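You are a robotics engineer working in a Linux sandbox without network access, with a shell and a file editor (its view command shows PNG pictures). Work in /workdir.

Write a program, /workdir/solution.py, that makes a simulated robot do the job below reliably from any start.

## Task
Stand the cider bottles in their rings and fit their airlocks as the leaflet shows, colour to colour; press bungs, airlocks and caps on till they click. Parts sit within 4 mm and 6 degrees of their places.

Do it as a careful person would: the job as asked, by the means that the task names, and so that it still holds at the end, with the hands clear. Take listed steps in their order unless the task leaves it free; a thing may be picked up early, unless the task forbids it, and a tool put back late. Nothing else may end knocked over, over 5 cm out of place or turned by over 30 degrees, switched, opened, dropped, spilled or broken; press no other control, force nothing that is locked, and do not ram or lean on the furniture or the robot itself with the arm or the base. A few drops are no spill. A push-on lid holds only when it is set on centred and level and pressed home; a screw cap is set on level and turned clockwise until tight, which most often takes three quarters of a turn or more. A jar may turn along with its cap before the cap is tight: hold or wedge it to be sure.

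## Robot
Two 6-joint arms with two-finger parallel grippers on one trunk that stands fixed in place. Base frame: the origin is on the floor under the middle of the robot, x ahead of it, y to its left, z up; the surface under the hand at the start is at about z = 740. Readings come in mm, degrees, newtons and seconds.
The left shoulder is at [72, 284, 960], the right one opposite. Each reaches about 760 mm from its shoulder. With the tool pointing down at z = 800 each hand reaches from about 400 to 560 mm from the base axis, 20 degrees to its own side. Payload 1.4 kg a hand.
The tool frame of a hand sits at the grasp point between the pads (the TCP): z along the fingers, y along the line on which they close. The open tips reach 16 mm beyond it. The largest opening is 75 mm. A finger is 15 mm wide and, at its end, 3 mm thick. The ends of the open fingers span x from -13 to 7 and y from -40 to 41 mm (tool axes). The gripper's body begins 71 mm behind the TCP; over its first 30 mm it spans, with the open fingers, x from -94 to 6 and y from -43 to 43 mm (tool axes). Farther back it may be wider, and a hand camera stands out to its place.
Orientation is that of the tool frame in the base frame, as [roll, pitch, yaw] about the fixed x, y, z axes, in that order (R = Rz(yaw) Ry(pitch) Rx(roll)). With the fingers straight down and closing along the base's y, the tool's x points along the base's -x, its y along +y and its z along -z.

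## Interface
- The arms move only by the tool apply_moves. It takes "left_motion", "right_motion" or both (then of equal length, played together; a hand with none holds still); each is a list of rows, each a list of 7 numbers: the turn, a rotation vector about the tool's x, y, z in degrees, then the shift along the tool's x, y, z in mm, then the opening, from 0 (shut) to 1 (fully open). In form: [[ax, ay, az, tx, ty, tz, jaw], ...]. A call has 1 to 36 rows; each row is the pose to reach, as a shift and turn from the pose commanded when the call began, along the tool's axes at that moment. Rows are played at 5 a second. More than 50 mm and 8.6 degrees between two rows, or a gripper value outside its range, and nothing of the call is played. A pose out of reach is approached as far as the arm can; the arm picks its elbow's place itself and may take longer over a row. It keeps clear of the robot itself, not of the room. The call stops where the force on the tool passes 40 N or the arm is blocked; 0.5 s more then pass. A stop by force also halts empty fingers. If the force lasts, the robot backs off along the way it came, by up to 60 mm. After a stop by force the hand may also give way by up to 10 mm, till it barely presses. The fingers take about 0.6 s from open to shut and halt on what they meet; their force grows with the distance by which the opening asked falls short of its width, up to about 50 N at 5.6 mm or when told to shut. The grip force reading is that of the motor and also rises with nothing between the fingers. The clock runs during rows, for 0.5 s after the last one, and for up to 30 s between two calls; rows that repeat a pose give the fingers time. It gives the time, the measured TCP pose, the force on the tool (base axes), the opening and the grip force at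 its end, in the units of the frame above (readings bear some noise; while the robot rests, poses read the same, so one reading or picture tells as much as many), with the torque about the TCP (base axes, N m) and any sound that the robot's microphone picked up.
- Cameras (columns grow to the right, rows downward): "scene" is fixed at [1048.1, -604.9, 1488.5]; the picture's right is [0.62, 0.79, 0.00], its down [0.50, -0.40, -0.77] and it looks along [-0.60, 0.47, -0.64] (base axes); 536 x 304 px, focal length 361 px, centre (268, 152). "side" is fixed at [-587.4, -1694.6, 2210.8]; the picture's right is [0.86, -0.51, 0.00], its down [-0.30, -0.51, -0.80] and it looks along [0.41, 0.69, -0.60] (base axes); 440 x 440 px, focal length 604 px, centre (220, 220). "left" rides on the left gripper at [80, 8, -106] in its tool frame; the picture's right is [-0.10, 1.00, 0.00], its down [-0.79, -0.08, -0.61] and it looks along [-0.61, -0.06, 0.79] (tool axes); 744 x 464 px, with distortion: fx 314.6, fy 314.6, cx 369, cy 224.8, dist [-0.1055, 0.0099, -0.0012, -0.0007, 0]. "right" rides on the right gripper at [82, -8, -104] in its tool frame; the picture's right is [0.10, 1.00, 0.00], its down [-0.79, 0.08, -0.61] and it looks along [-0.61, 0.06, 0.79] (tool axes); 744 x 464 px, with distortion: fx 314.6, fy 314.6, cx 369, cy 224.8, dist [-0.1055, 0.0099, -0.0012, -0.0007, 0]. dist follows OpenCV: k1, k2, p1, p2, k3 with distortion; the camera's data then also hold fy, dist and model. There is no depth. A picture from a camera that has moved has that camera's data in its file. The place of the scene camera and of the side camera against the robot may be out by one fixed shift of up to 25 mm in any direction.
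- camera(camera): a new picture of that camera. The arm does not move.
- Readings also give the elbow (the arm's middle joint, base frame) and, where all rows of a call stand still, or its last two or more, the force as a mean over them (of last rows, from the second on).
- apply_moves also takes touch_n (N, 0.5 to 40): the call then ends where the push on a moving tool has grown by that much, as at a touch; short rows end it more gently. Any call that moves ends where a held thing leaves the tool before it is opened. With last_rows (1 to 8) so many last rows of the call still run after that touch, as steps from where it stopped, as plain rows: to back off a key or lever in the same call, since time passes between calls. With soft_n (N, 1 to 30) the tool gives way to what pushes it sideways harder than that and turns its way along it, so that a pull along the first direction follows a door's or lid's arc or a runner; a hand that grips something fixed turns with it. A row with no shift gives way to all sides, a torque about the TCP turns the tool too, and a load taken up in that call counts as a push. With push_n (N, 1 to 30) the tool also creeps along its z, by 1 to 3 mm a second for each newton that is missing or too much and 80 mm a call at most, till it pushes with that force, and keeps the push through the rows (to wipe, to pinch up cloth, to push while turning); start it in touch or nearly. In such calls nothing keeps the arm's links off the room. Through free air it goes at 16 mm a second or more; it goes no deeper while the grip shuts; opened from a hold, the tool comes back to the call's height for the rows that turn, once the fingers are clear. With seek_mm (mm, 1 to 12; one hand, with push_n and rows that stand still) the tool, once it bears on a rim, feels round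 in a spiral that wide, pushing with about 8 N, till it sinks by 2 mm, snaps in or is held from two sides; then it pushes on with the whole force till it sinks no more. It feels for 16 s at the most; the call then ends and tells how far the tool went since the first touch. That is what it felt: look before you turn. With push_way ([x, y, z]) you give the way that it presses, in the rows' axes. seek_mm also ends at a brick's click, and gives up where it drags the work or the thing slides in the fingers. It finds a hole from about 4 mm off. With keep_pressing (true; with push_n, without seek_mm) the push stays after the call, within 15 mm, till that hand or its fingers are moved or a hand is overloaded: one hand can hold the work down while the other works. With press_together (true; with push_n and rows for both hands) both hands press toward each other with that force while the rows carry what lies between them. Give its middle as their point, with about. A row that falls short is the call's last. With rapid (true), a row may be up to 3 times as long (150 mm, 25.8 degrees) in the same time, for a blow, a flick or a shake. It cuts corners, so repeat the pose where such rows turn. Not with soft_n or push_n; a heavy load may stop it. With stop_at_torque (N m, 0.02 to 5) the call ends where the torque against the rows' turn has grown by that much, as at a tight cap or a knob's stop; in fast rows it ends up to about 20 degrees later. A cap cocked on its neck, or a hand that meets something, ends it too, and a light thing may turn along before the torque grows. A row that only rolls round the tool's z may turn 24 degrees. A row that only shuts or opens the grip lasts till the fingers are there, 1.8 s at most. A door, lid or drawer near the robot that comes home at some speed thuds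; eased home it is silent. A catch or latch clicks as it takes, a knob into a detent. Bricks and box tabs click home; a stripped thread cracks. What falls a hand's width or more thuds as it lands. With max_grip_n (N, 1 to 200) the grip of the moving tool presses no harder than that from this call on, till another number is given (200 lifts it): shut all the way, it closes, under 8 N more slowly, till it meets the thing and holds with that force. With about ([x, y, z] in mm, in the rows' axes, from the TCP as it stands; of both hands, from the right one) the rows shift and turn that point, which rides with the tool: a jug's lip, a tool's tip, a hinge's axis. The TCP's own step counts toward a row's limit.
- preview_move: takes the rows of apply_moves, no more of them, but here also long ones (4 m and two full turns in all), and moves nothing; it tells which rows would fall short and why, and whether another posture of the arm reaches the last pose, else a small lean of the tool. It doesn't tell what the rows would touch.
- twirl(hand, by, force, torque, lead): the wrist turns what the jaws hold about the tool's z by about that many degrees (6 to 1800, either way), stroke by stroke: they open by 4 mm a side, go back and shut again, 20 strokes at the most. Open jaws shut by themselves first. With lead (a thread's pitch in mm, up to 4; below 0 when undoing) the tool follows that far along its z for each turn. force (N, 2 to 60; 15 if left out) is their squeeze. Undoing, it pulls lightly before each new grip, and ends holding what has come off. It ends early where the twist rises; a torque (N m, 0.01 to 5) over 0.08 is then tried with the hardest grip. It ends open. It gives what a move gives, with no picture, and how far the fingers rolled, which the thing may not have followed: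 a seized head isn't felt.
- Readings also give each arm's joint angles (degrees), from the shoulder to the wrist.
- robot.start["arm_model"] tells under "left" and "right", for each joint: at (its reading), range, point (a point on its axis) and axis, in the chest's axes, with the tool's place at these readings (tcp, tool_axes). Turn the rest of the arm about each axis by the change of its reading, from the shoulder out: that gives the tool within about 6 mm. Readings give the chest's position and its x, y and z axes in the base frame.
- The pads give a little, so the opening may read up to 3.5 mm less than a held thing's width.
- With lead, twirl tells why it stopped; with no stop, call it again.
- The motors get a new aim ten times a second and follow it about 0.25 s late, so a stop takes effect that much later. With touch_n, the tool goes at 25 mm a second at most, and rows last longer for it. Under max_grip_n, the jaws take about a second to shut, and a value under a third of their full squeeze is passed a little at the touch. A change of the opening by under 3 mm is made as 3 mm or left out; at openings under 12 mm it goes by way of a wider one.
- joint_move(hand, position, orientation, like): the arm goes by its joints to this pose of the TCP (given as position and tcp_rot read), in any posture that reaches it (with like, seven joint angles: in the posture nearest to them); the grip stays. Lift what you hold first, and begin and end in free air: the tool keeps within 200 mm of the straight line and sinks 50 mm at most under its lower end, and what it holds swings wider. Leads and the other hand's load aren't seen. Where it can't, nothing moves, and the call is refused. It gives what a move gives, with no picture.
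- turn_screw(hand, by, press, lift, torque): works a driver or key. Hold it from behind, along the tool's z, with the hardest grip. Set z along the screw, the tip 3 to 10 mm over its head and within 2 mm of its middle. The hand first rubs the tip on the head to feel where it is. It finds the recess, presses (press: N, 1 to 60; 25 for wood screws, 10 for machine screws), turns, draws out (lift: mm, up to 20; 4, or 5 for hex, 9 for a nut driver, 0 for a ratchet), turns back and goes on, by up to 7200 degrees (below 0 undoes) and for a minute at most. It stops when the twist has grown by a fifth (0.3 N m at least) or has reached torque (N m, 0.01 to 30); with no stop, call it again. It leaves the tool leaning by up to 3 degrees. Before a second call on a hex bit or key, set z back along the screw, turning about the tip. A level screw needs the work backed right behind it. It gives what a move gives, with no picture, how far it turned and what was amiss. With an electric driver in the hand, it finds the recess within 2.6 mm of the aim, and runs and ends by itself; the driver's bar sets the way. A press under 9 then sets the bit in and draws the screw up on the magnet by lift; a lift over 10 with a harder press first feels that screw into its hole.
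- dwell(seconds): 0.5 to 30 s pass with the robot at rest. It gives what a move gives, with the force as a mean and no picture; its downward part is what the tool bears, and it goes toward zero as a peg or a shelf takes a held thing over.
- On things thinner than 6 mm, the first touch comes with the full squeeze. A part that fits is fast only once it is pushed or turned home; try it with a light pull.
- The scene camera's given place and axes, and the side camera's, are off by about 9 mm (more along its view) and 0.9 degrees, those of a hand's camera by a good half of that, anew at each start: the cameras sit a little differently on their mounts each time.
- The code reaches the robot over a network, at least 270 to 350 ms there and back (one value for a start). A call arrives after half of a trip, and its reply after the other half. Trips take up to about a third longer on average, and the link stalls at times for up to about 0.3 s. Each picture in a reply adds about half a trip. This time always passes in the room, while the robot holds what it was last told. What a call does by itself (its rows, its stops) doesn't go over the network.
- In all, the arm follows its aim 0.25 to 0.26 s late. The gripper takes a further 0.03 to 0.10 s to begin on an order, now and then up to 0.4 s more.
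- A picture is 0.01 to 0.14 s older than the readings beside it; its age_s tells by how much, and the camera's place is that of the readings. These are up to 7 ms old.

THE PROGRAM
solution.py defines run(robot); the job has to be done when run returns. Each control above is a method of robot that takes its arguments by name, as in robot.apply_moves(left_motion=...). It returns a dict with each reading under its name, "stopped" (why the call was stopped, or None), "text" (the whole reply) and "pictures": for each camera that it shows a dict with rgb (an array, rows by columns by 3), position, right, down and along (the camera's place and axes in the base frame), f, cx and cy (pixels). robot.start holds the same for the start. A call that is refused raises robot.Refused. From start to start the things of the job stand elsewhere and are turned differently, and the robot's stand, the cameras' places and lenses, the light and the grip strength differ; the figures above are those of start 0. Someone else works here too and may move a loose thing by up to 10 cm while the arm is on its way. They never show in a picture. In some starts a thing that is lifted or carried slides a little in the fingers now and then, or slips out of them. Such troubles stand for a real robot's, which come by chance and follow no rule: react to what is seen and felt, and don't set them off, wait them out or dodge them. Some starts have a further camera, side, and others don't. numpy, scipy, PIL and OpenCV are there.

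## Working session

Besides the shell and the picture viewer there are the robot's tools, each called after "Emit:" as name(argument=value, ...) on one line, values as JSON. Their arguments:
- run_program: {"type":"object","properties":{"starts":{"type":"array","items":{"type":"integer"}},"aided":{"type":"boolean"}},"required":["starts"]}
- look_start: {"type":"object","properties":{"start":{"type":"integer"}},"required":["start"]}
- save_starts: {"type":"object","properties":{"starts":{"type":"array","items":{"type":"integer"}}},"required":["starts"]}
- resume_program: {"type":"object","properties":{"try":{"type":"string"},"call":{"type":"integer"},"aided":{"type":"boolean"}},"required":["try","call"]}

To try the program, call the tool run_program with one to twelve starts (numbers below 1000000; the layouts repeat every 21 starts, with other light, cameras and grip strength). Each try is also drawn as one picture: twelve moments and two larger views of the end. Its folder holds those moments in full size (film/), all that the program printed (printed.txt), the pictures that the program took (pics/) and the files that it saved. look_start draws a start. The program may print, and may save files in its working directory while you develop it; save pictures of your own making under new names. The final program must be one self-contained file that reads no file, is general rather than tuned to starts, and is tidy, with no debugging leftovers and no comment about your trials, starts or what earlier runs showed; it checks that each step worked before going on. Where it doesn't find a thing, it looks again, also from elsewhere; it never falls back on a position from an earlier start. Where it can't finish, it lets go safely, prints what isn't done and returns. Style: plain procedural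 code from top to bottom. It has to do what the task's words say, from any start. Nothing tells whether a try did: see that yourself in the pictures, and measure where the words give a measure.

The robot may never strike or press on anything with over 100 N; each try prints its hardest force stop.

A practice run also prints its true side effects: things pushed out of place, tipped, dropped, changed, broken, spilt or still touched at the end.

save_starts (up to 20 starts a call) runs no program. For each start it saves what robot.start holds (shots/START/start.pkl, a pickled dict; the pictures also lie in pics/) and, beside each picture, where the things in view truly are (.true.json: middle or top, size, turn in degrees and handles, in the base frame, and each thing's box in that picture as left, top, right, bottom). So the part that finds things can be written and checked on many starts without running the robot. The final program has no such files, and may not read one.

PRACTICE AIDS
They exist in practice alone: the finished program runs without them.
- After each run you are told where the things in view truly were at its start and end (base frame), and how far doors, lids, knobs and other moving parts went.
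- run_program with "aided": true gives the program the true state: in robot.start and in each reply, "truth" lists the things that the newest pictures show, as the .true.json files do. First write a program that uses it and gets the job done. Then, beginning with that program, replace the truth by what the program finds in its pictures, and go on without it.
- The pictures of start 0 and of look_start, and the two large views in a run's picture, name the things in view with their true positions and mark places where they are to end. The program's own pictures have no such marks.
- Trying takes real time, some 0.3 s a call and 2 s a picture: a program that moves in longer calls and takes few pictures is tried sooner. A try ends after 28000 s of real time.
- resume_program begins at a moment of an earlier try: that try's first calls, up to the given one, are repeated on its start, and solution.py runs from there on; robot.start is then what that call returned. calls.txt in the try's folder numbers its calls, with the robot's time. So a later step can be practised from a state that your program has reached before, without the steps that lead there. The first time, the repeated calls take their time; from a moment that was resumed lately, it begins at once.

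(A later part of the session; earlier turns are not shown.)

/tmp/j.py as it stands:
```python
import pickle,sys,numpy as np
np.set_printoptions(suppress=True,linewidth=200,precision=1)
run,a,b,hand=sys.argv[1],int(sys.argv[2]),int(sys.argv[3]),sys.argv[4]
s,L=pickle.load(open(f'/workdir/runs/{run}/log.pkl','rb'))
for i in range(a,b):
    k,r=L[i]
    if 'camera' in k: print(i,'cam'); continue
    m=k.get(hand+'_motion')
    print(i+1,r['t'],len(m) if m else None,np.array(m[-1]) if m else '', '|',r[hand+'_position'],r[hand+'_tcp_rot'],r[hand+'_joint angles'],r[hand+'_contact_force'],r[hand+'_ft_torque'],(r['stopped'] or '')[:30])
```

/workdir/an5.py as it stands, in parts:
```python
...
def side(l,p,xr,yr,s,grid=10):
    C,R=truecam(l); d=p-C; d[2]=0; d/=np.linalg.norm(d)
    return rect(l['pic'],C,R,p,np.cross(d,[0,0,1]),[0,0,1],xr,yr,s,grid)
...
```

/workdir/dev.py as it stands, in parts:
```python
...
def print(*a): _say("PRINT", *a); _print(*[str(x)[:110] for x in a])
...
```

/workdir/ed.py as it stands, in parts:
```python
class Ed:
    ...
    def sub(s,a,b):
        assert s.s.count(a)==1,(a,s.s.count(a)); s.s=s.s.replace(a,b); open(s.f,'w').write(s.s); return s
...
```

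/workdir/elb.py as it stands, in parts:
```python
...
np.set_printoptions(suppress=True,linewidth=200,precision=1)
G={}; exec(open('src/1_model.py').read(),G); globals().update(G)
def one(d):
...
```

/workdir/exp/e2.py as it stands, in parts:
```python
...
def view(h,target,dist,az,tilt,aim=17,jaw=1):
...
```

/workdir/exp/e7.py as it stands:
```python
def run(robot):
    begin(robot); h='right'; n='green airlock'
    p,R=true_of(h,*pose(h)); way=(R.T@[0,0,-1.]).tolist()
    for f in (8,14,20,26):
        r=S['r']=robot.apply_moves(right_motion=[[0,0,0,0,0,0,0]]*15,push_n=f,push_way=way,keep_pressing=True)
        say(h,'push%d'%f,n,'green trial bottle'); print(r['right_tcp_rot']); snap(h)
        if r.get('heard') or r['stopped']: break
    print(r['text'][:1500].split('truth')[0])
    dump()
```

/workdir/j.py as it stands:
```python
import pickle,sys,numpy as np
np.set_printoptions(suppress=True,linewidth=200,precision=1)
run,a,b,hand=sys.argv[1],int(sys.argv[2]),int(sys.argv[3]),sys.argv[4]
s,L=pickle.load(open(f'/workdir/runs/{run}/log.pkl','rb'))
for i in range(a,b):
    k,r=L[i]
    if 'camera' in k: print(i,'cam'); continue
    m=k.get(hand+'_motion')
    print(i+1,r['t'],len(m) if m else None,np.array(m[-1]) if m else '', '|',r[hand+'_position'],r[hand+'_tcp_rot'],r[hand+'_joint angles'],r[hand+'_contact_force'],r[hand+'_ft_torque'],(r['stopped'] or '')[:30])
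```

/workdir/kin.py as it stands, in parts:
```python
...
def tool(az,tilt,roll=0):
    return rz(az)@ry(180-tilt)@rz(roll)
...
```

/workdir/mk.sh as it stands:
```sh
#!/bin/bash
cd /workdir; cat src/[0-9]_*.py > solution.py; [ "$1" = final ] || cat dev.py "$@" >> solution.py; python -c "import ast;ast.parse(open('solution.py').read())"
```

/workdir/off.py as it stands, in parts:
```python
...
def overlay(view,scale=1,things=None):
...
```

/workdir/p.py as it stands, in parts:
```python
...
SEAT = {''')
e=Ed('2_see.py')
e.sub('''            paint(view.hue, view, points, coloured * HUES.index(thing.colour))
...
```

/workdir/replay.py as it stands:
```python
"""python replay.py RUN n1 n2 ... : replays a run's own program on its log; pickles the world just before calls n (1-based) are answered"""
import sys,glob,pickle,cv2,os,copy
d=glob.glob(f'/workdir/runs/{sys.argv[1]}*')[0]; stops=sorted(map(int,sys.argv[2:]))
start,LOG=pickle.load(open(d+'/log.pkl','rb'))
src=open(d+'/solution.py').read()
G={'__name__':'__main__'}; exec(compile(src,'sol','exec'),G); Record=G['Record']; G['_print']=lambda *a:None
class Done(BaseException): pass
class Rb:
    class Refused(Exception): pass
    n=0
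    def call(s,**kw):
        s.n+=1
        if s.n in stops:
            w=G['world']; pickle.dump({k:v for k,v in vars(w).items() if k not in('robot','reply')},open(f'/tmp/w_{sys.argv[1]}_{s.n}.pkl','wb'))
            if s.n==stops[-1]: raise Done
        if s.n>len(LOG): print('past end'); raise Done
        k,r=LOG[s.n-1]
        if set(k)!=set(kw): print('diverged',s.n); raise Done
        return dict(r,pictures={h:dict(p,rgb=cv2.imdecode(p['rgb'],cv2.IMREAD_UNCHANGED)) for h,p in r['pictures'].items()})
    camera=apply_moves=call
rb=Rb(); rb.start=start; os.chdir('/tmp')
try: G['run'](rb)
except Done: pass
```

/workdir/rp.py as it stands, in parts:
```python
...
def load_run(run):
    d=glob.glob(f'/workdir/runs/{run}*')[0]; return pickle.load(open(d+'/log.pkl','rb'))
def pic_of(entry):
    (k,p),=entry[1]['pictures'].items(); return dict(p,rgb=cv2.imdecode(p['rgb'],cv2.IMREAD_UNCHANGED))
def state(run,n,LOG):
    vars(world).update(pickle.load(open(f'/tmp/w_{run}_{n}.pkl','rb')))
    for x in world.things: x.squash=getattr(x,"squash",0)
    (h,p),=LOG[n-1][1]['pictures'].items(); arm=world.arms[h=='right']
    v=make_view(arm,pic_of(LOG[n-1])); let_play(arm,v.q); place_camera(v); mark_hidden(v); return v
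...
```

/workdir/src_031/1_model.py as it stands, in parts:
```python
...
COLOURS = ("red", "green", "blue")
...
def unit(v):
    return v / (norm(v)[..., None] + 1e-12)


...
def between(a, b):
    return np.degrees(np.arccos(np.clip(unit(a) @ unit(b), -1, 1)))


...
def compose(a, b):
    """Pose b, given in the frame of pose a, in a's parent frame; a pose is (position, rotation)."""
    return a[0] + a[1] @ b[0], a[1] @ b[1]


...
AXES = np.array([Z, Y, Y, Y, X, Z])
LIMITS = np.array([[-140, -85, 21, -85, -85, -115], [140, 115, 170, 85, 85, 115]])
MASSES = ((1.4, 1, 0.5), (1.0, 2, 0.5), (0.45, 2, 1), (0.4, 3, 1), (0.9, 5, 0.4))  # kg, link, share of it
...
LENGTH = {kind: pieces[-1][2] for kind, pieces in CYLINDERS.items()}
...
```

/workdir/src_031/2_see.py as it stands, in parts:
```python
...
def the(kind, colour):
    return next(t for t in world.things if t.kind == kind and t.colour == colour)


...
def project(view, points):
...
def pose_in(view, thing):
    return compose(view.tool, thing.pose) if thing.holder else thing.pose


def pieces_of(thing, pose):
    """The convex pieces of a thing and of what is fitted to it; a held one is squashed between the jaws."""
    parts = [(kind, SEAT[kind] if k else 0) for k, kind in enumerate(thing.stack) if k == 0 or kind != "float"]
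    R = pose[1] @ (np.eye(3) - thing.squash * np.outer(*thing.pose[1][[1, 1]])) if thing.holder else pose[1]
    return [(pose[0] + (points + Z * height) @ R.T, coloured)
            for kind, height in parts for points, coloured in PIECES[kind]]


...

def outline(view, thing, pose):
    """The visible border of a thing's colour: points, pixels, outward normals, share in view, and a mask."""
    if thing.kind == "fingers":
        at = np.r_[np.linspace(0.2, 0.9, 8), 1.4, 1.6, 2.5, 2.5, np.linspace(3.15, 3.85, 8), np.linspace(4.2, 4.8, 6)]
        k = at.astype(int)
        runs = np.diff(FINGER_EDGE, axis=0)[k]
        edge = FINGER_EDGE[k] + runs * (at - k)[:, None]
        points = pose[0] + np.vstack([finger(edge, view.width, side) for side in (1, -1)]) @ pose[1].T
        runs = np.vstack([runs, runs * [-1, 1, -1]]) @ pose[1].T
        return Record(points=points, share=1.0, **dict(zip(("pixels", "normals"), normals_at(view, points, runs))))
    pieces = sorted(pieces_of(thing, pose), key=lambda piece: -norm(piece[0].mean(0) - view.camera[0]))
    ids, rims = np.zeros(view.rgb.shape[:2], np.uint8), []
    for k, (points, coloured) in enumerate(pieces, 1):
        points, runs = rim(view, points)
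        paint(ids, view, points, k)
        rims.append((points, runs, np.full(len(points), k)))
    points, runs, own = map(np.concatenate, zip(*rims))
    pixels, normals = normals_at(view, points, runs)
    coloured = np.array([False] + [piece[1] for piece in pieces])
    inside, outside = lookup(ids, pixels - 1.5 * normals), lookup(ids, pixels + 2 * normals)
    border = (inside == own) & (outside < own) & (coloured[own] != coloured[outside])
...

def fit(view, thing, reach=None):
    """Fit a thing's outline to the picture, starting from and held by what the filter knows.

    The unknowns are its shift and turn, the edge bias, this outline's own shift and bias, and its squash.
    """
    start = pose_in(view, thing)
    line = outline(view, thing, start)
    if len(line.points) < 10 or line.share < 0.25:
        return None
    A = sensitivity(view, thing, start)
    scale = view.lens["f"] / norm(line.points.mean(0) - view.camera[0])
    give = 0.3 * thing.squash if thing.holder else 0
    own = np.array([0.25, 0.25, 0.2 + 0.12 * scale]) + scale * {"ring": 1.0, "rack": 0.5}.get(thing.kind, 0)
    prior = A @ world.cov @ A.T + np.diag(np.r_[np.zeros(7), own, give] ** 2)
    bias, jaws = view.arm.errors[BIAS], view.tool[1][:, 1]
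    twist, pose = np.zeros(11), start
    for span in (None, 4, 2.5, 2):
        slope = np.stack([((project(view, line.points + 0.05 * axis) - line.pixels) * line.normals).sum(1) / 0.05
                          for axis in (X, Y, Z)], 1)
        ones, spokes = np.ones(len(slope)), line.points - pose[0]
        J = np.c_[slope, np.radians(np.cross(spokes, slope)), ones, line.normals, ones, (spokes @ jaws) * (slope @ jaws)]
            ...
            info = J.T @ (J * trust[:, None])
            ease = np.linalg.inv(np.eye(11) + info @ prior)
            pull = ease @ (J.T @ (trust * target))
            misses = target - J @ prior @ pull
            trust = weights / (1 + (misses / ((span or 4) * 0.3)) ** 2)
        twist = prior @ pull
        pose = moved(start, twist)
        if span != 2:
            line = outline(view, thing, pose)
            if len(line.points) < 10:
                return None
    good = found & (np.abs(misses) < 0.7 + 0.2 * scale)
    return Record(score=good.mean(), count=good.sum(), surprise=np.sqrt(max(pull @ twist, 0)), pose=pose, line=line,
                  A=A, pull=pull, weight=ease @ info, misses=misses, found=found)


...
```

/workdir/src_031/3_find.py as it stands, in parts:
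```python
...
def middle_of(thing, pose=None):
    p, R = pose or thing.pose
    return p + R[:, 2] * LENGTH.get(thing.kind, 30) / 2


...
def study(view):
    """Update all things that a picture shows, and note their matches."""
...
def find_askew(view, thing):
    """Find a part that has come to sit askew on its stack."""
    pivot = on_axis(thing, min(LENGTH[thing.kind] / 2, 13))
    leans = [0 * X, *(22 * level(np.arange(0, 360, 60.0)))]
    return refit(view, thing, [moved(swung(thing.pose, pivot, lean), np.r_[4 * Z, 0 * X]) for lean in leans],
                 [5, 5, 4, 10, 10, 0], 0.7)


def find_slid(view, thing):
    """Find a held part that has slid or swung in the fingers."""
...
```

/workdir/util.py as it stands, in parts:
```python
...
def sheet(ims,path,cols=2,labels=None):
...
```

View /workdir/view/a.png

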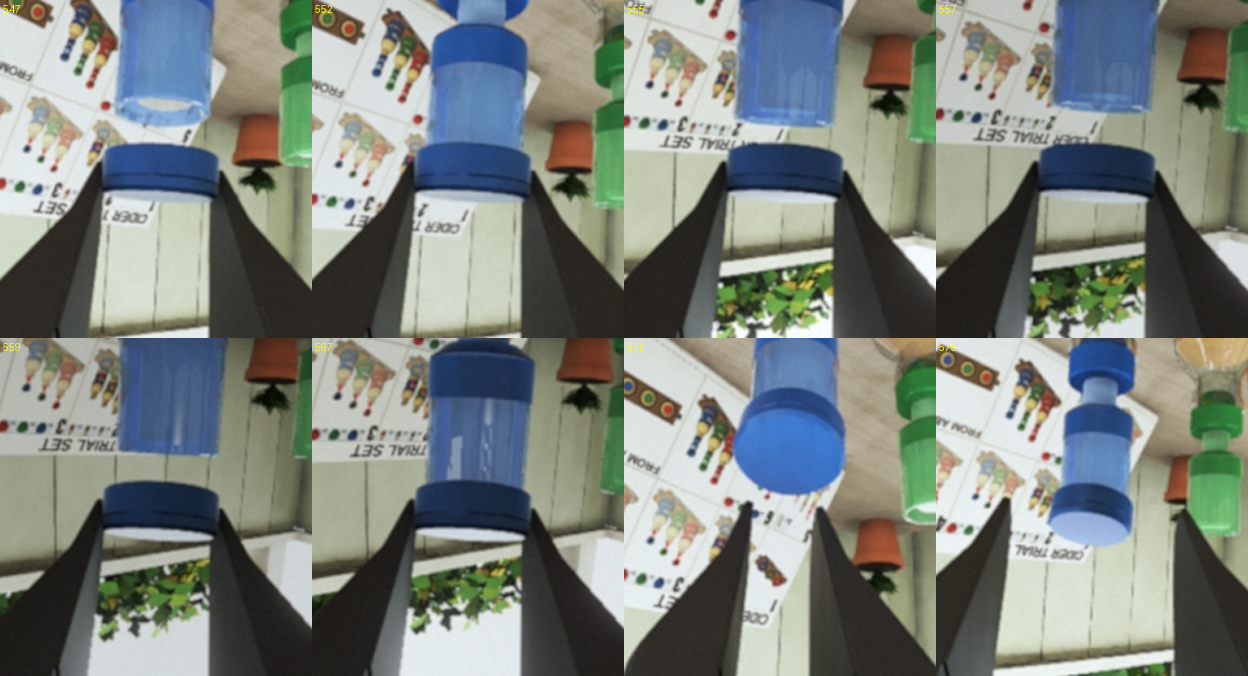

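```bash
cd /workdir; cat ed.py; python - <<'E'
from ed import Ed
e=Ed('1_model.py')
e.sub("LIMITS = np.array([[-140, -85, 21, -85, -85, -115], [140, 115, 170, 85, 85, 115]])",
"# The elbow is kept so far from straight that it can't snap through to the other side.\nLIMITS = np.array([[-140, -85, 26, -85, -85, -115], [140, 115, 170, 85, 85, 115]])")
e=Ed('2_see.py')
e.sub('''def outline(view, thing, pose):
    """The visible border of a thing's colour: points, pixels, outward normals, share in view, and a mask."""''',
'''def outline(view, thing, pose, glare=False):
    """The visible border of a thing's colour: points, pixels, outward normals, share in view, and a mask."""''')
e.sub('''    ids, rims = np.zeros(view.rgb.shape[:2], np.uint8), []
''','''    if glare:
        pieces.append((pieces_of(thing, pose)[-1][0][-36:], False))
    ids, rims = np.zeros(view.rgb.shape[:2], np.uint8), []
''')
e.sub('''def fit(view, thing, reach=None):
    """Fit a thing's outline to the picture, starting from and held by what the filter knows.
''','''def fit(view, thing, reach=None):
    """Match a thing to a picture; seen at a glancing angle, the top of a bung or cap may be white with glare."""
    match, pose = fit_outline(view, thing, reach), pose_in(view, thing)
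    if thing.kind in ("bung", "cap") and not (match and match.score > 0.9):
        if 0 < pose[1][:, 2] @ unit(view.camera[0] - compose(pose, (Z * LENGTH[thing.kind], np.eye(3)))[0]) < 0.55:
            matches = filter(None, (match, fit_outline(view, thing, reach, glare=True)))
            return max(matches, key=lambda m: m.score, default=None)
    return match


def fit_outline(view, thing, reach, glare=False):
    """Fit a thing's outline to the picture, starting from and held by what the filter knows.
''')
e.sub('''    line = outline(view, thing, start)
''','''    line = outline(view, thing, start, glare)
''')
e.sub('''            line = outline(view, thing, pose)
            if len''','''            line = outline(view, thing, pose, glare)
            if len''')
E
cat t29.py; cat t32.py; sed -n 1,40p rp.py
```

```text
class Ed:
    def __init__(s,f): s.f='/workdir/src/'+f; s.s=open(s.f).read()
    def sub(s,a,b):
        assert s.s.count(a)==1,(a,s.s.count(a)); s.s=s.s.replace(a,b); open(s.f,'w').write(s.s); return s
    def span(s,a,b,new):
        i=s.s.index(a); j=s.s.index(b,i) if b else len(s.s); s.s=s.s[:i]+new+s.s[j:]; open(s.f,'w').write(s.s); return s
"""t29.py RUN:n ... overlays after the study of picture n"""
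from rp import *
ims=[]
for a in sys.argv[1:]:
    run,n=a.split(':'); n=int(n); start,LOG=load_run(run); v=state(run,n,LOG); study(v)
    im=overlay(v,3); ims.append(im[0:1150,780:1450].copy())
util.sheet(ims,'view/a.png',3)
"""t32.py RUN:n:kind ... study + locate with the current source"""
from rp import *
logs={}
for a in sys.argv[1:]:
    run,n,kind=a.split(':'); n=int(n); LOG=logs.get(run) or load_run(run)[1]; logs[run]=LOG
    v=state(run,n,LOG); t=min((t for t in world.things if t.kind==kind and t.pose),key=lambda t:norm(pose_in(v,t)[0]-v.tool[0]))
    t0=time.time(); loosen(t,[1,1,0,0,0,0]); study(v); t1=time.time()-t0; m=t.seen; end=ends_agree(v,t,t.pose)
    s=f'{a} seen {m and (round(m.score,2),int(m.count),round(m.line.share,2))} end {end} {t1:.2f}s others {[(o.kind[:3],round(o.seen.score,2)) for o in world.things if o.seen and o is not t and o.seen.score<.8]}'
    m=locate(t,[v],middle_of(t)); print(s,'| locate',m and (round(m.score,2),middle_of(t).round(),t.pose[1][:,2].round(2),t.ends_known))
from off import *
import off
def load_run(run):
    d=glob.glob(f'/workdir/runs/{run}*')[0]; return pickle.load(open(d+'/log.pkl','rb'))
def pic_of(entry):
    (k,p),=entry[1]['pictures'].items(); return dict(p,rgb=cv2.imdecode(p['rgb'],cv2.IMREAD_UNCHANGED))
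def state(run,n,LOG):
    vars(world).update(pickle.load(open(f'/tmp/w_{run}_{n}.pkl','rb')))
    for x in world.things: x.squash=getattr(x,"squash",0)
    (h,p),=LOG[n-1][1]['pictures'].items(); arm=world.arms[h=='right']
    v=make_view(arm,pic_of(LOG[n-1])); let_play(arm,v.q); place_camera(v); mark_hidden(v); return v
if __name__=='__main__':
    start,LOG=load_run(sys.argv[1]); n=list(map(int,sys.argv[2:]))
    util.sheet([pic_of(LOG[k-1])['rgb'] for k in n],'view/a.png',2,n)
```

```bash
cd /workdir; time python replay.py 031_start253 542 545 547 552 572 575 176 185; cat > t50.py <<'E'
"""t50.py RUN:n:kind:colour ... look with the current source"""
from rp import *
ims=[];logs={}
for a in sys.argv[1:]:
    run,n,kind,col=a.split(':'); n=int(n); LOG=logs.get(run) or load_run(run)[1]; logs[run]=LOG
    v=state(run,n,LOG); t=the(kind,col)
    for g in (False,True):
        m=fit_outline(v,t,None,g); print(a,g,m and (round(m.score,2),int(m.count),round(m.surprise,1),round(between(m.pose[1][:,2],Z),1),m.pose[0].round(1)))
    study(v)
    if t.holder: m=find_slid(v,t); print('  slid',m and (round(m.score,2),round(between(m.pose[1][:,2],Z),1)))
    elif not t.seen: m=find_askew(v,t); t.seen=m; print('  askew',m and (round(m.score,2),round(between(m.pose[1][:,2],Z),1),m.pose[1][:,2].round(2),middle_of(t).round(1)))
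    im=overlay(v,3); ims.append(im[150:850,780:1450].copy())
util.sheet(ims,'view/a.png',3)
E
bash mk.sh >/dev/null; R=031_start253; python t50.py $R:542:cap:blue $R:545:cap:blue $R:547:cap:blue $R:552:cap:blue $R:572:cap:blue $R:575:cap:blue
```

```text
031_start253:542:cap:blue False (np.float64(0.88), 70, np.float64(0.9), np.float64(0.6), array([673.8, -53.5, 772.2]))
031_start253:542:cap:blue True (np.float64(0.95), 75, np.float64(1.4), np.float64(0.6), array([674.3, -53.2, 772.3]))
  slid None
031_start253:545:cap:blue False (np.float64(0.7), 45, np.float64(1.0), np.float64(0.4), array([ 472.5,  -12.5, 1001.8]))
031_start253:545:cap:blue True (np.float64(0.95), 61, np.float64(1.3), np.float64(0.4), array([ 472.7,  -12.4, 1001.8]))
  slid None
031_start253:547:cap:blue False (np.float64(0.78), 62, np.float64(0.8), np.float64(0.3), array([ 497.9,    3.6, 1001.9]))
031_start253:547:cap:blue True (np.float64(0.96), 77, np.float64(1.0), np.float64(0.3), array([ 498. ,    3.7, 1002. ]))
  slid None
031_start253:552:cap:blue False (np.float64(0.54), 29, np.float64(3.5), np.float64(12.6), array([496. ,   2.2, 977.9]))
031_start253:552:cap:blue True (np.float64(0.95), 53, np.float64(0.7), np.float64(0.5), array([498. ,   3.8, 978.7]))
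  slid None
031_start253:572:cap:blue False (np.float64(0.79), 53, np.float64(6.3), np.float64(8.8), array([499.3,   2.2, 980.5]))
031_start253:572:cap:blue True (np.float64(0.38), 23, np.float64(1.9), np.float64(2.4), array([498.2,   1.4, 978.1]))
  askew (np.float64(1.0), np.float64(20.0), array([-0.21, -0.27,  0.94]), array([496. ,   0.2, 989.4]))
031_start253:575:cap:blue False (np.float64(0.35), 21, np.float64(5.6), np.float64(19.7), array([502.4,  -3.4, 977.1]))
031_start253:575:cap:blue True (np.float64(0.19), 15, np.float64(4.0), np.float64(20.7), array([503. ,  -1.4, 985.8]))
  askew None
real	0m51.951s
user	0m51.765s
sys	0m0.764s
```

View /workdir/view/a.png

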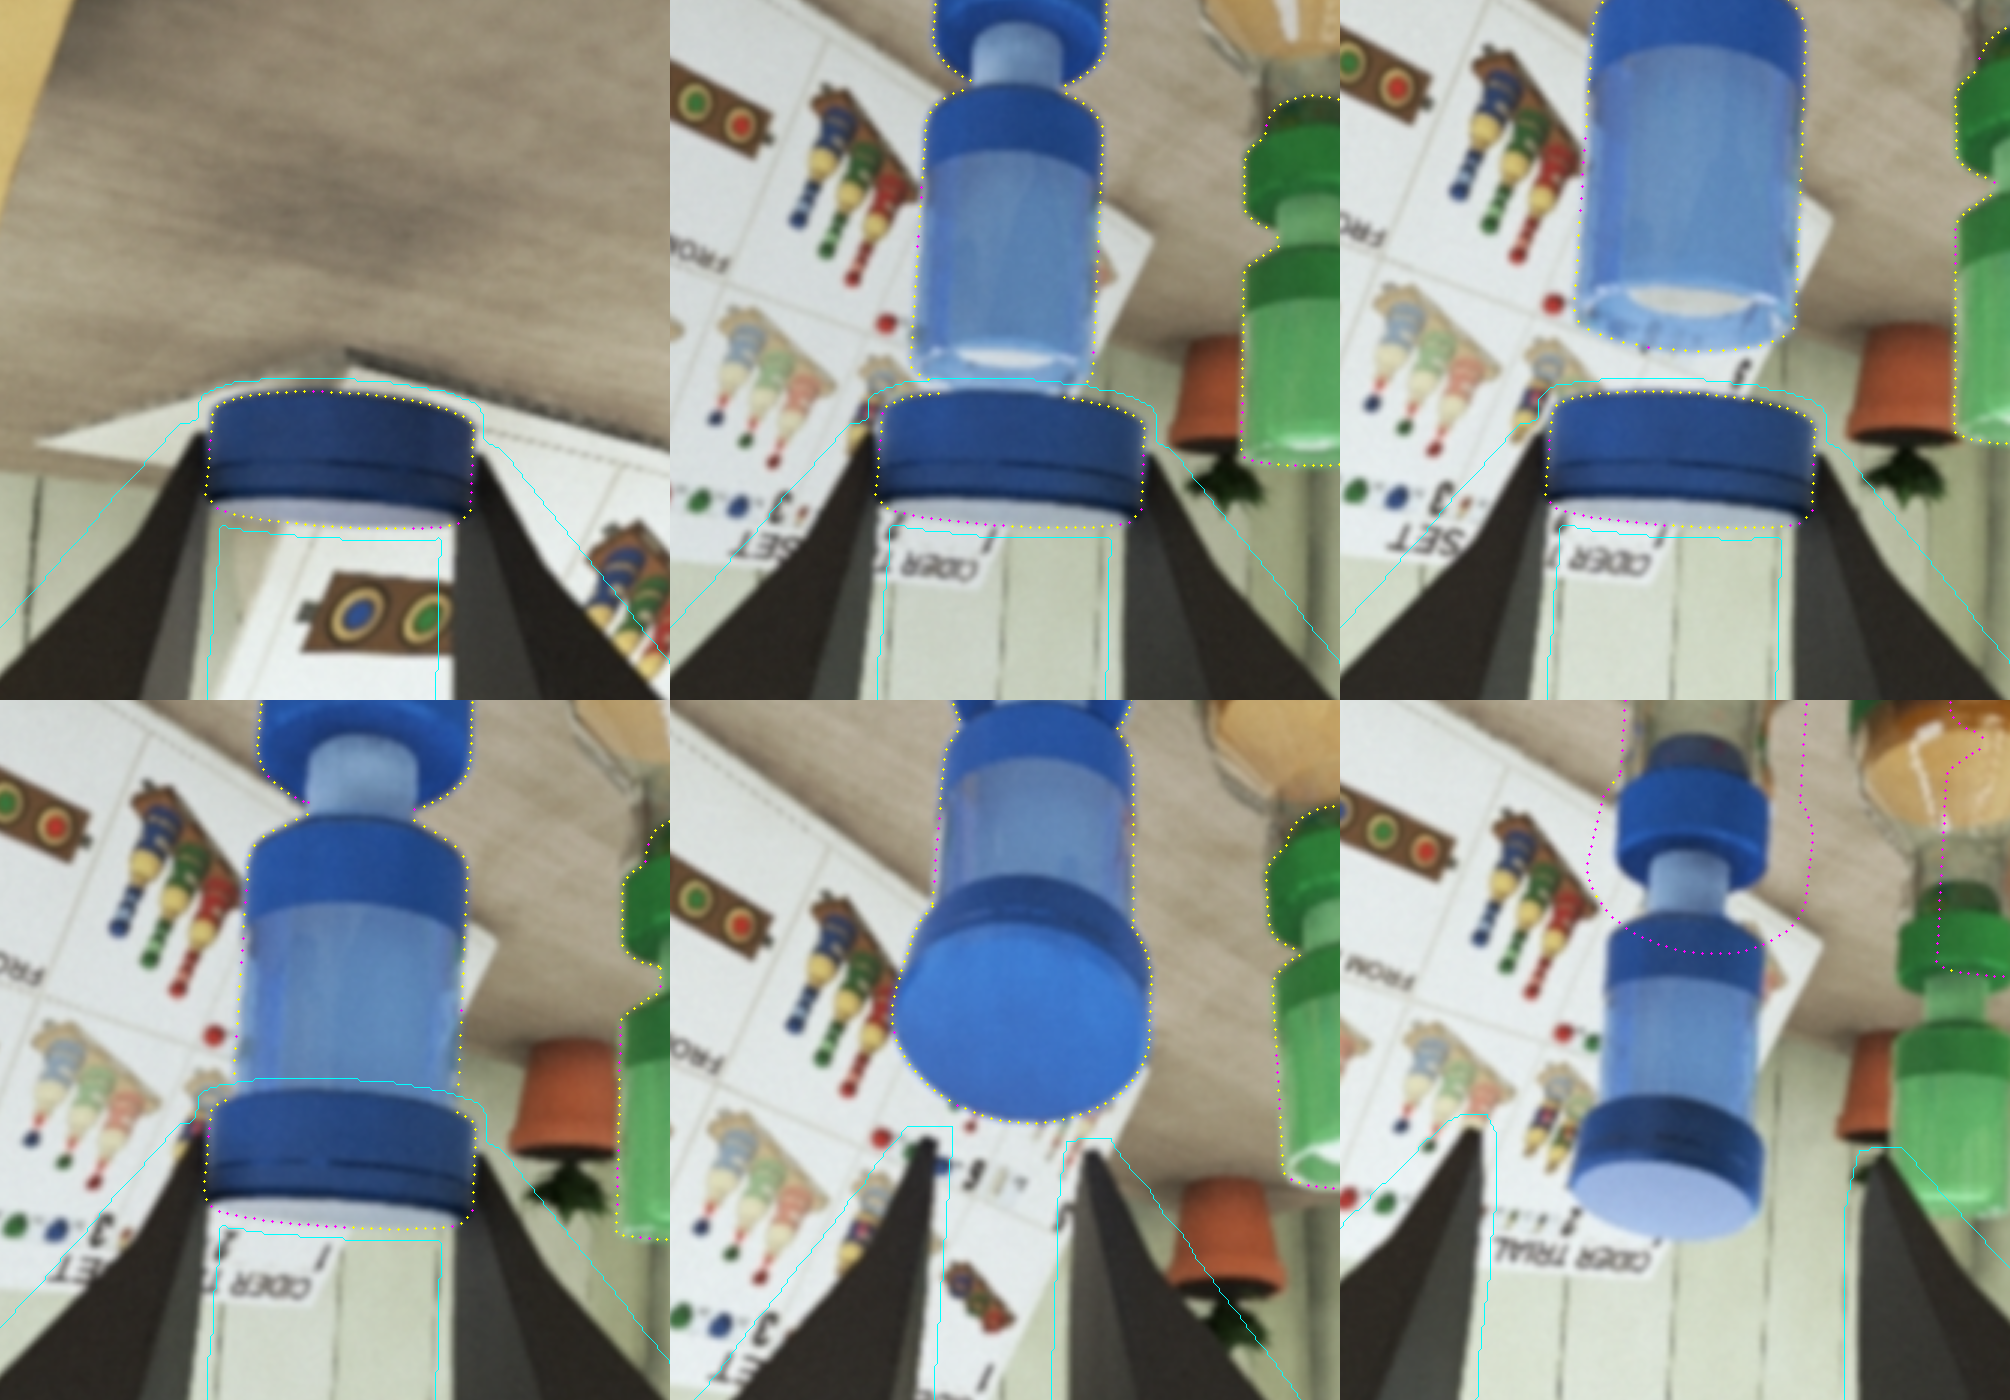

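```bash
cd /workdir; python j.py 031_start253 570 577 right; python - <<'E'
from rp import *
run='031_start253'; LOG=load_run(run)[1]
for n in (572,575):
    v=state(run,n,LOG); print(v.q.round(1), v.tool[0].round(1), v.camera[0].round(1), pic_of(LOG[n-1])['position'], pic_of(LOG[n-1])['age_s'], v.arm.errors[:12].round(1))
    for c in COLOURS: print(the('bottle',c).pose[0].round(1),the('bottle',c).pose[1][:,2].round(3))
E
```

```text
571 1072.0 5 [-0.   8.9  0.2  7.  -1.3 43.1  0.3] | [503.4, -10.9, 1019.2] [179.0, 32.5, -145.9] [32.6, 44.3, 0.0, 37.1, 66.2, 88.2, -1.2] [2.0, 0.7, 1.1] [0.01, -0.01, -0.03] 
571 cam
573 1074.7 6 [  0.1  -0.1   0.1  -8.1  -0.6 -30.1   0.3] | [495.1, -18.3, 1045.9] [178.9, 31.9, -146.0] [32.4, 48.6, 0.0, 21.7, 77.8, 88.1, -1.3] [2.8, 1.5, 1.2] [0.0, -0.01, -0.02] 
574 1077.5 7 [  0.  -19.8  -0.1  24.6   0.5  -8.8   0.8] | [476.5, -29.7, 1041.1] [178.9, 52.7, -146.1] [32.3, 13.1, 0.0, 89.6, 24.6, 87.6, -1.0] [-2.5, -1.2, -2.0] [0.05, 0.03, -0.04] 
574 cam
576 1081.4 11 [ 25.   15.3  21.5  91.3  55.3 -12.4   1. ] | [389.4, -21.2, 977.6] [-177.6, 36.7, -176.4] [46.7, 17.9, 0.0, 87.7, 47.4, 116.1, 37.6] [-0.4, -0.4, 0.4] [0.04, 0.02, 0.02] 
577 1083.8 8 [ 9.1 15.1 14.9 -3.5 34.5 56.4  1. ] | [424.5, 10.6, 934.2] [-176.9, 22.4, 165.9] [43.3, 46.5, 0.0, 49.2, 74.5, 110.5, 56.2] [-1.9, -1.7, -0.1] [-0.04, -0.01, 0.02] 
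[32.6 44.5 36.9 66.4 -1.8 -1.3] [ 494.    -3.2 1025.2] [ 393.   -83.4 1064.3] [ 406.4  -88.4 1065.1] 0.027 [ 0.4  0.4 -0.9 -3.4  0.5  0.4  0.   0.   0.  -0.   0.   0. ]
[498.4 203.3 761.1] [-0. -0.  1.]
[499.4 101.3 761.3] [-0.01  0.01  1.  ]
[498.7   1.5 761.6] [-0.    0.01  1.  ]
[32.2 13.3 89.3 25.1 -2.4 -1. ] [ 464.5  -23.4 1054.7] [ 359.  -106.9 1047. ] [ 371.4 -112.  1042.6] 0.045 [ 0.4  0.4 -0.9 -3.5  0.5  0.4  0.  -0.  -0.  -0.   0.  -0. ]
[498.4 203.3 761.1] [-0. -0.  1.]
[499.4 101.2 761.3] [-0.01  0.01  1.  ]
[498.6   1.4 761.6] [-0.    0.01  1.  ]
```

```bash
cd /workdir; grep -n "def overlay" -A16 off.py; python - <<'E'
from rp import *
run='031_start253'; LOG=load_run(run)[1]
v=state(run,575,LOG); t=the('cap','blue')
print(project(v,t.pose[0]),project(v,np.array([498,-1,987.])), v.tool[1].round(2), v.camera[1].round(2))
im=overlay(v,2); cv2.imwrite('view/a.png',im[...,::-1])
E
```

```text
29:def overlay(view,scale=1,things=None):
30-    place_camera(view); mark_hidden(view); lines=[]
31-    for t in things or world.things:
32-        if t.pose:
33-            l=outline(view,t,pose_in(view,t))
34-            if len(l.points):
35-                o,f=edge_offsets(view,t.colour,l,2); g=f&(abs(o)<1)
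36-                lines+=[(l.pixels[g],(255,255,0)),(l.pixels[~g],(255,0,255))]
37-    im=draw(view,lines,scale)
38-    for c in cv2.findContours(view.behind_hand,cv2.RETR_LIST,cv2.CHAIN_APPROX_NONE)[0]: cv2.polylines(im,[c*scale],True,(0,255,255))
39-    return im
40-def load_map(i):
41-    world.arms,world.things,world.cov,world.leaflet=pickle.load(open(f'/workdir/maps/{i}.pkl','rb'))
42-    for k,c,p,R in true_things(util.truth(i)):
43-        if k in('cap','bottle') and the(k,c).pose is None: the(k,c).pose=(p,R)
44-
45-def survey_world(i):
[381.36  93.78] [375.83  99.85] [[-0.46 -0.57  0.68]
 [-0.32  0.82  0.47]
 [-0.83  0.   -0.56]] [[-0.61 -0.09  0.79]
 [ 0.79  0.03  0.61]
 [-0.07  1.    0.05]]
```

View /workdir/view/a.png

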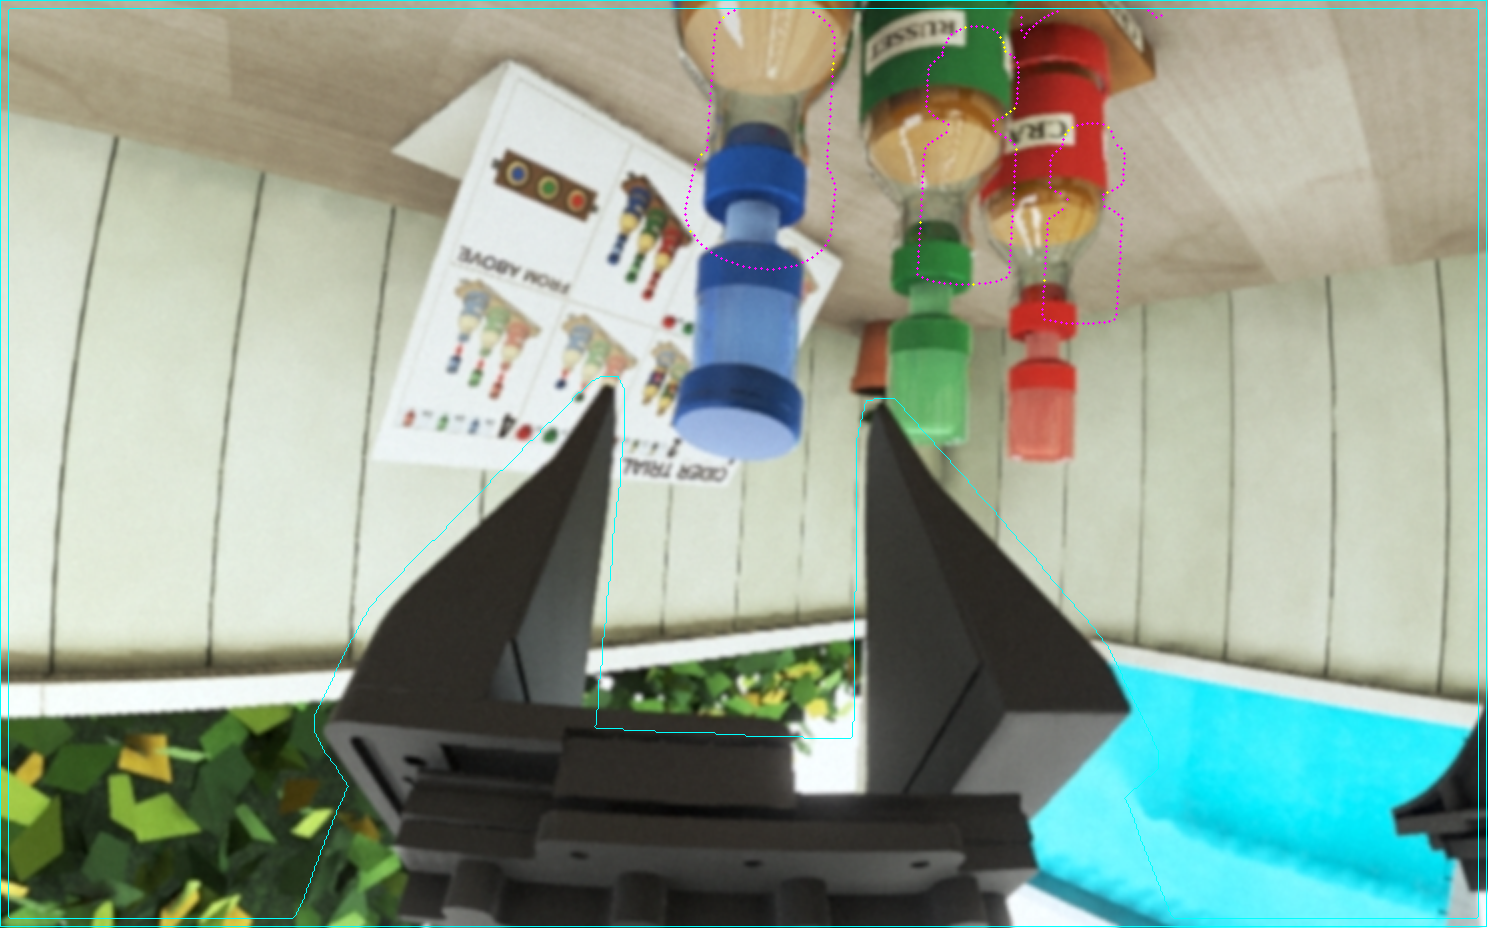

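```bash
cd /workdir; python - <<'E'
from rp import *
run='031_start253'; LOG=load_run(run)[1]
for n in range(570,586):
    k,r=LOG[n-1]
    if 'camera' in k:
        p=pic_of(LOG[n-1]); print(n,k,{a:(np.round(b,2).tolist() if a!='model' else b) for a,b in p.items() if a in('position','along','age_s')}, r['text'][:200].replace('\n','|'))
        print('    ',[(t['name'],t.get('box')) for t in r.get('truth',[]) if 'cap' in t['name']])
    else: print(n,r['t'],list(k),len(list(k.values())[0]))
print(np.array(LOG[573][0]['right_motion']).round(1))
E
ls runs/031_start253 runs/031_start253/pics | head -20; grep -n "^57[2-6]" runs/031_start253/calls.txt | cut -c1-200
```

```text
570 1070.1 ['right_motion'] 7
571 1072.0 ['right_motion'] 5
572 {'camera': 'right'} {'position': [406.4, -88.4, 1065.1], 'along': [0.73, 0.59, -0.34], 'age_s': 0.03} taken
     [('red airlock cap', None), ('green airlock cap', None), ('blue airlock cap', None)]
573 1074.7 ['right_motion'] 6
574 1077.5 ['right_motion'] 7
575 {'camera': 'right'} {'position': [371.4, -112.0, 1042.6], 'along': [0.79, 0.62, -0.0], 'age_s': 0.04} taken
     [('red airlock cap', None), ('green airlock cap', None), ('blue airlock cap', None)]
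576 1081.4 ['right_motion'] 11
577 1083.8 ['right_motion'] 8
578 {'camera': 'right'} {'position': [314.1, 36.9, 1002.6], 'along': [0.84, -0.2, -0.5], 'age_s': 0.04} taken
     [('red airlock cap', None), ('green airlock cap', None), ('blue airlock cap', None)]
579 1086.9 ['right_motion'] 8
580 1089.8 ['right_motion'] 10
581 {'camera': 'right'} {'position': [346.1, -127.1, 999.4], 'along': [0.67, 0.53, -0.52], 'age_s': 0.02} taken
     [('red airlock cap', None), ('green airlock cap', None), ('blue airlock cap', None)]
582 1093.3 ['right_motion'] 10
583 1095.8 ['right_motion'] 8
584 {'camera': 'right'} {'position': [313.7, 38.1, 1000.0], 'along': [0.84, -0.2, -0.5], 'age_s': 0.05} taken
     [('red airlock cap', None), ('green airlock cap', None), ('blue airlock cap', None)]
585 1100.3 ['right_motion'] 15
[[ -0.   -0.7   0.1   2.9  -0.6  -1.3   0.8]
 [ -0.   -3.5   0.1   6.4  -0.4  -2.3   0.8]
 [  0.   -7.5   0.   11.1  -0.2  -3.9   0.8]
 [  0.  -12.   -0.   16.2   0.   -5.6   0.8]
 [  0.  -16.   -0.   20.6   0.3  -7.2   0.8]
 [  0.  -18.8  -0.1  23.6   0.4  -8.4   0.8]
 [  0.  -19.8  -0.1  24.6   0.5  -8.8   0.8]]
runs/031_start253:
calls.txt
film
film.png
log.pkl
pics
printed.txt
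solution.py
trace.txt

runs/031_start253/pics:
000_left.json
000_left.png
000_right.json
000_right.png
000_scene.json
000_scene.png
000_side.json
000_side.png
001_left.json
572:572 1072.3 s camera
573:573 1074.7 s apply_moves
574:574 1077.5 s apply_moves
575:575 1077.8 s camera
576:576 1081.4 s apply_moves
```

```bash
cd /workdir; python replay.py 031_start253 578 581; python - <<'E'
from rp import *
run='031_start253'; LOG=load_run(run)[1]; ims=[]
for n in (578,581):
    v=state(run,n,LOG); ims.append(overlay(v,1))
util.sheet(ims,'view/a.png',2)
print([t for t in LOG[574][1]['truth'] if 'blue' in t['name']])
E
ls runs/031_start253/pics | tail -3; ls runs/031_start253/pics | wc -l
```

```text
[{'name': 'blue trial bottle', 'centre': [499.0, 1.0, 832.0], 'size': [66.0, 66.0, 145.0], 'yaw': -1.0, 'tilt': 0, 'foot_top_z': [760.0, 905.0]}, {'name': 'blue bung', 'centre': [499.0, 1.0, 906.0], 'size': [34.0, 34.0, 26.0], 'yaw': -144.0, 'tilt': 0, 'foot_top_z': [893.0, 919.0]}, {'name': 'blue airlock', 'centre': [499.0, 1.0, 944.0], 'size': [34.0, 34.0, 82.0], 'yaw': 157.0, 'tilt': 0, 'foot_top_z': [903.0, 985.0]}, {'name': 'blue airlock cap', 'centre': [498.0, -1.0, 987.0], 'size': [40.0, 40.0, 14.0], 'yaw': 143.0, 'tilt': 20, 'foot_top_z': [973.0, 1001.0]}]
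996_right.png
999_left.json
999_left.png
642
```

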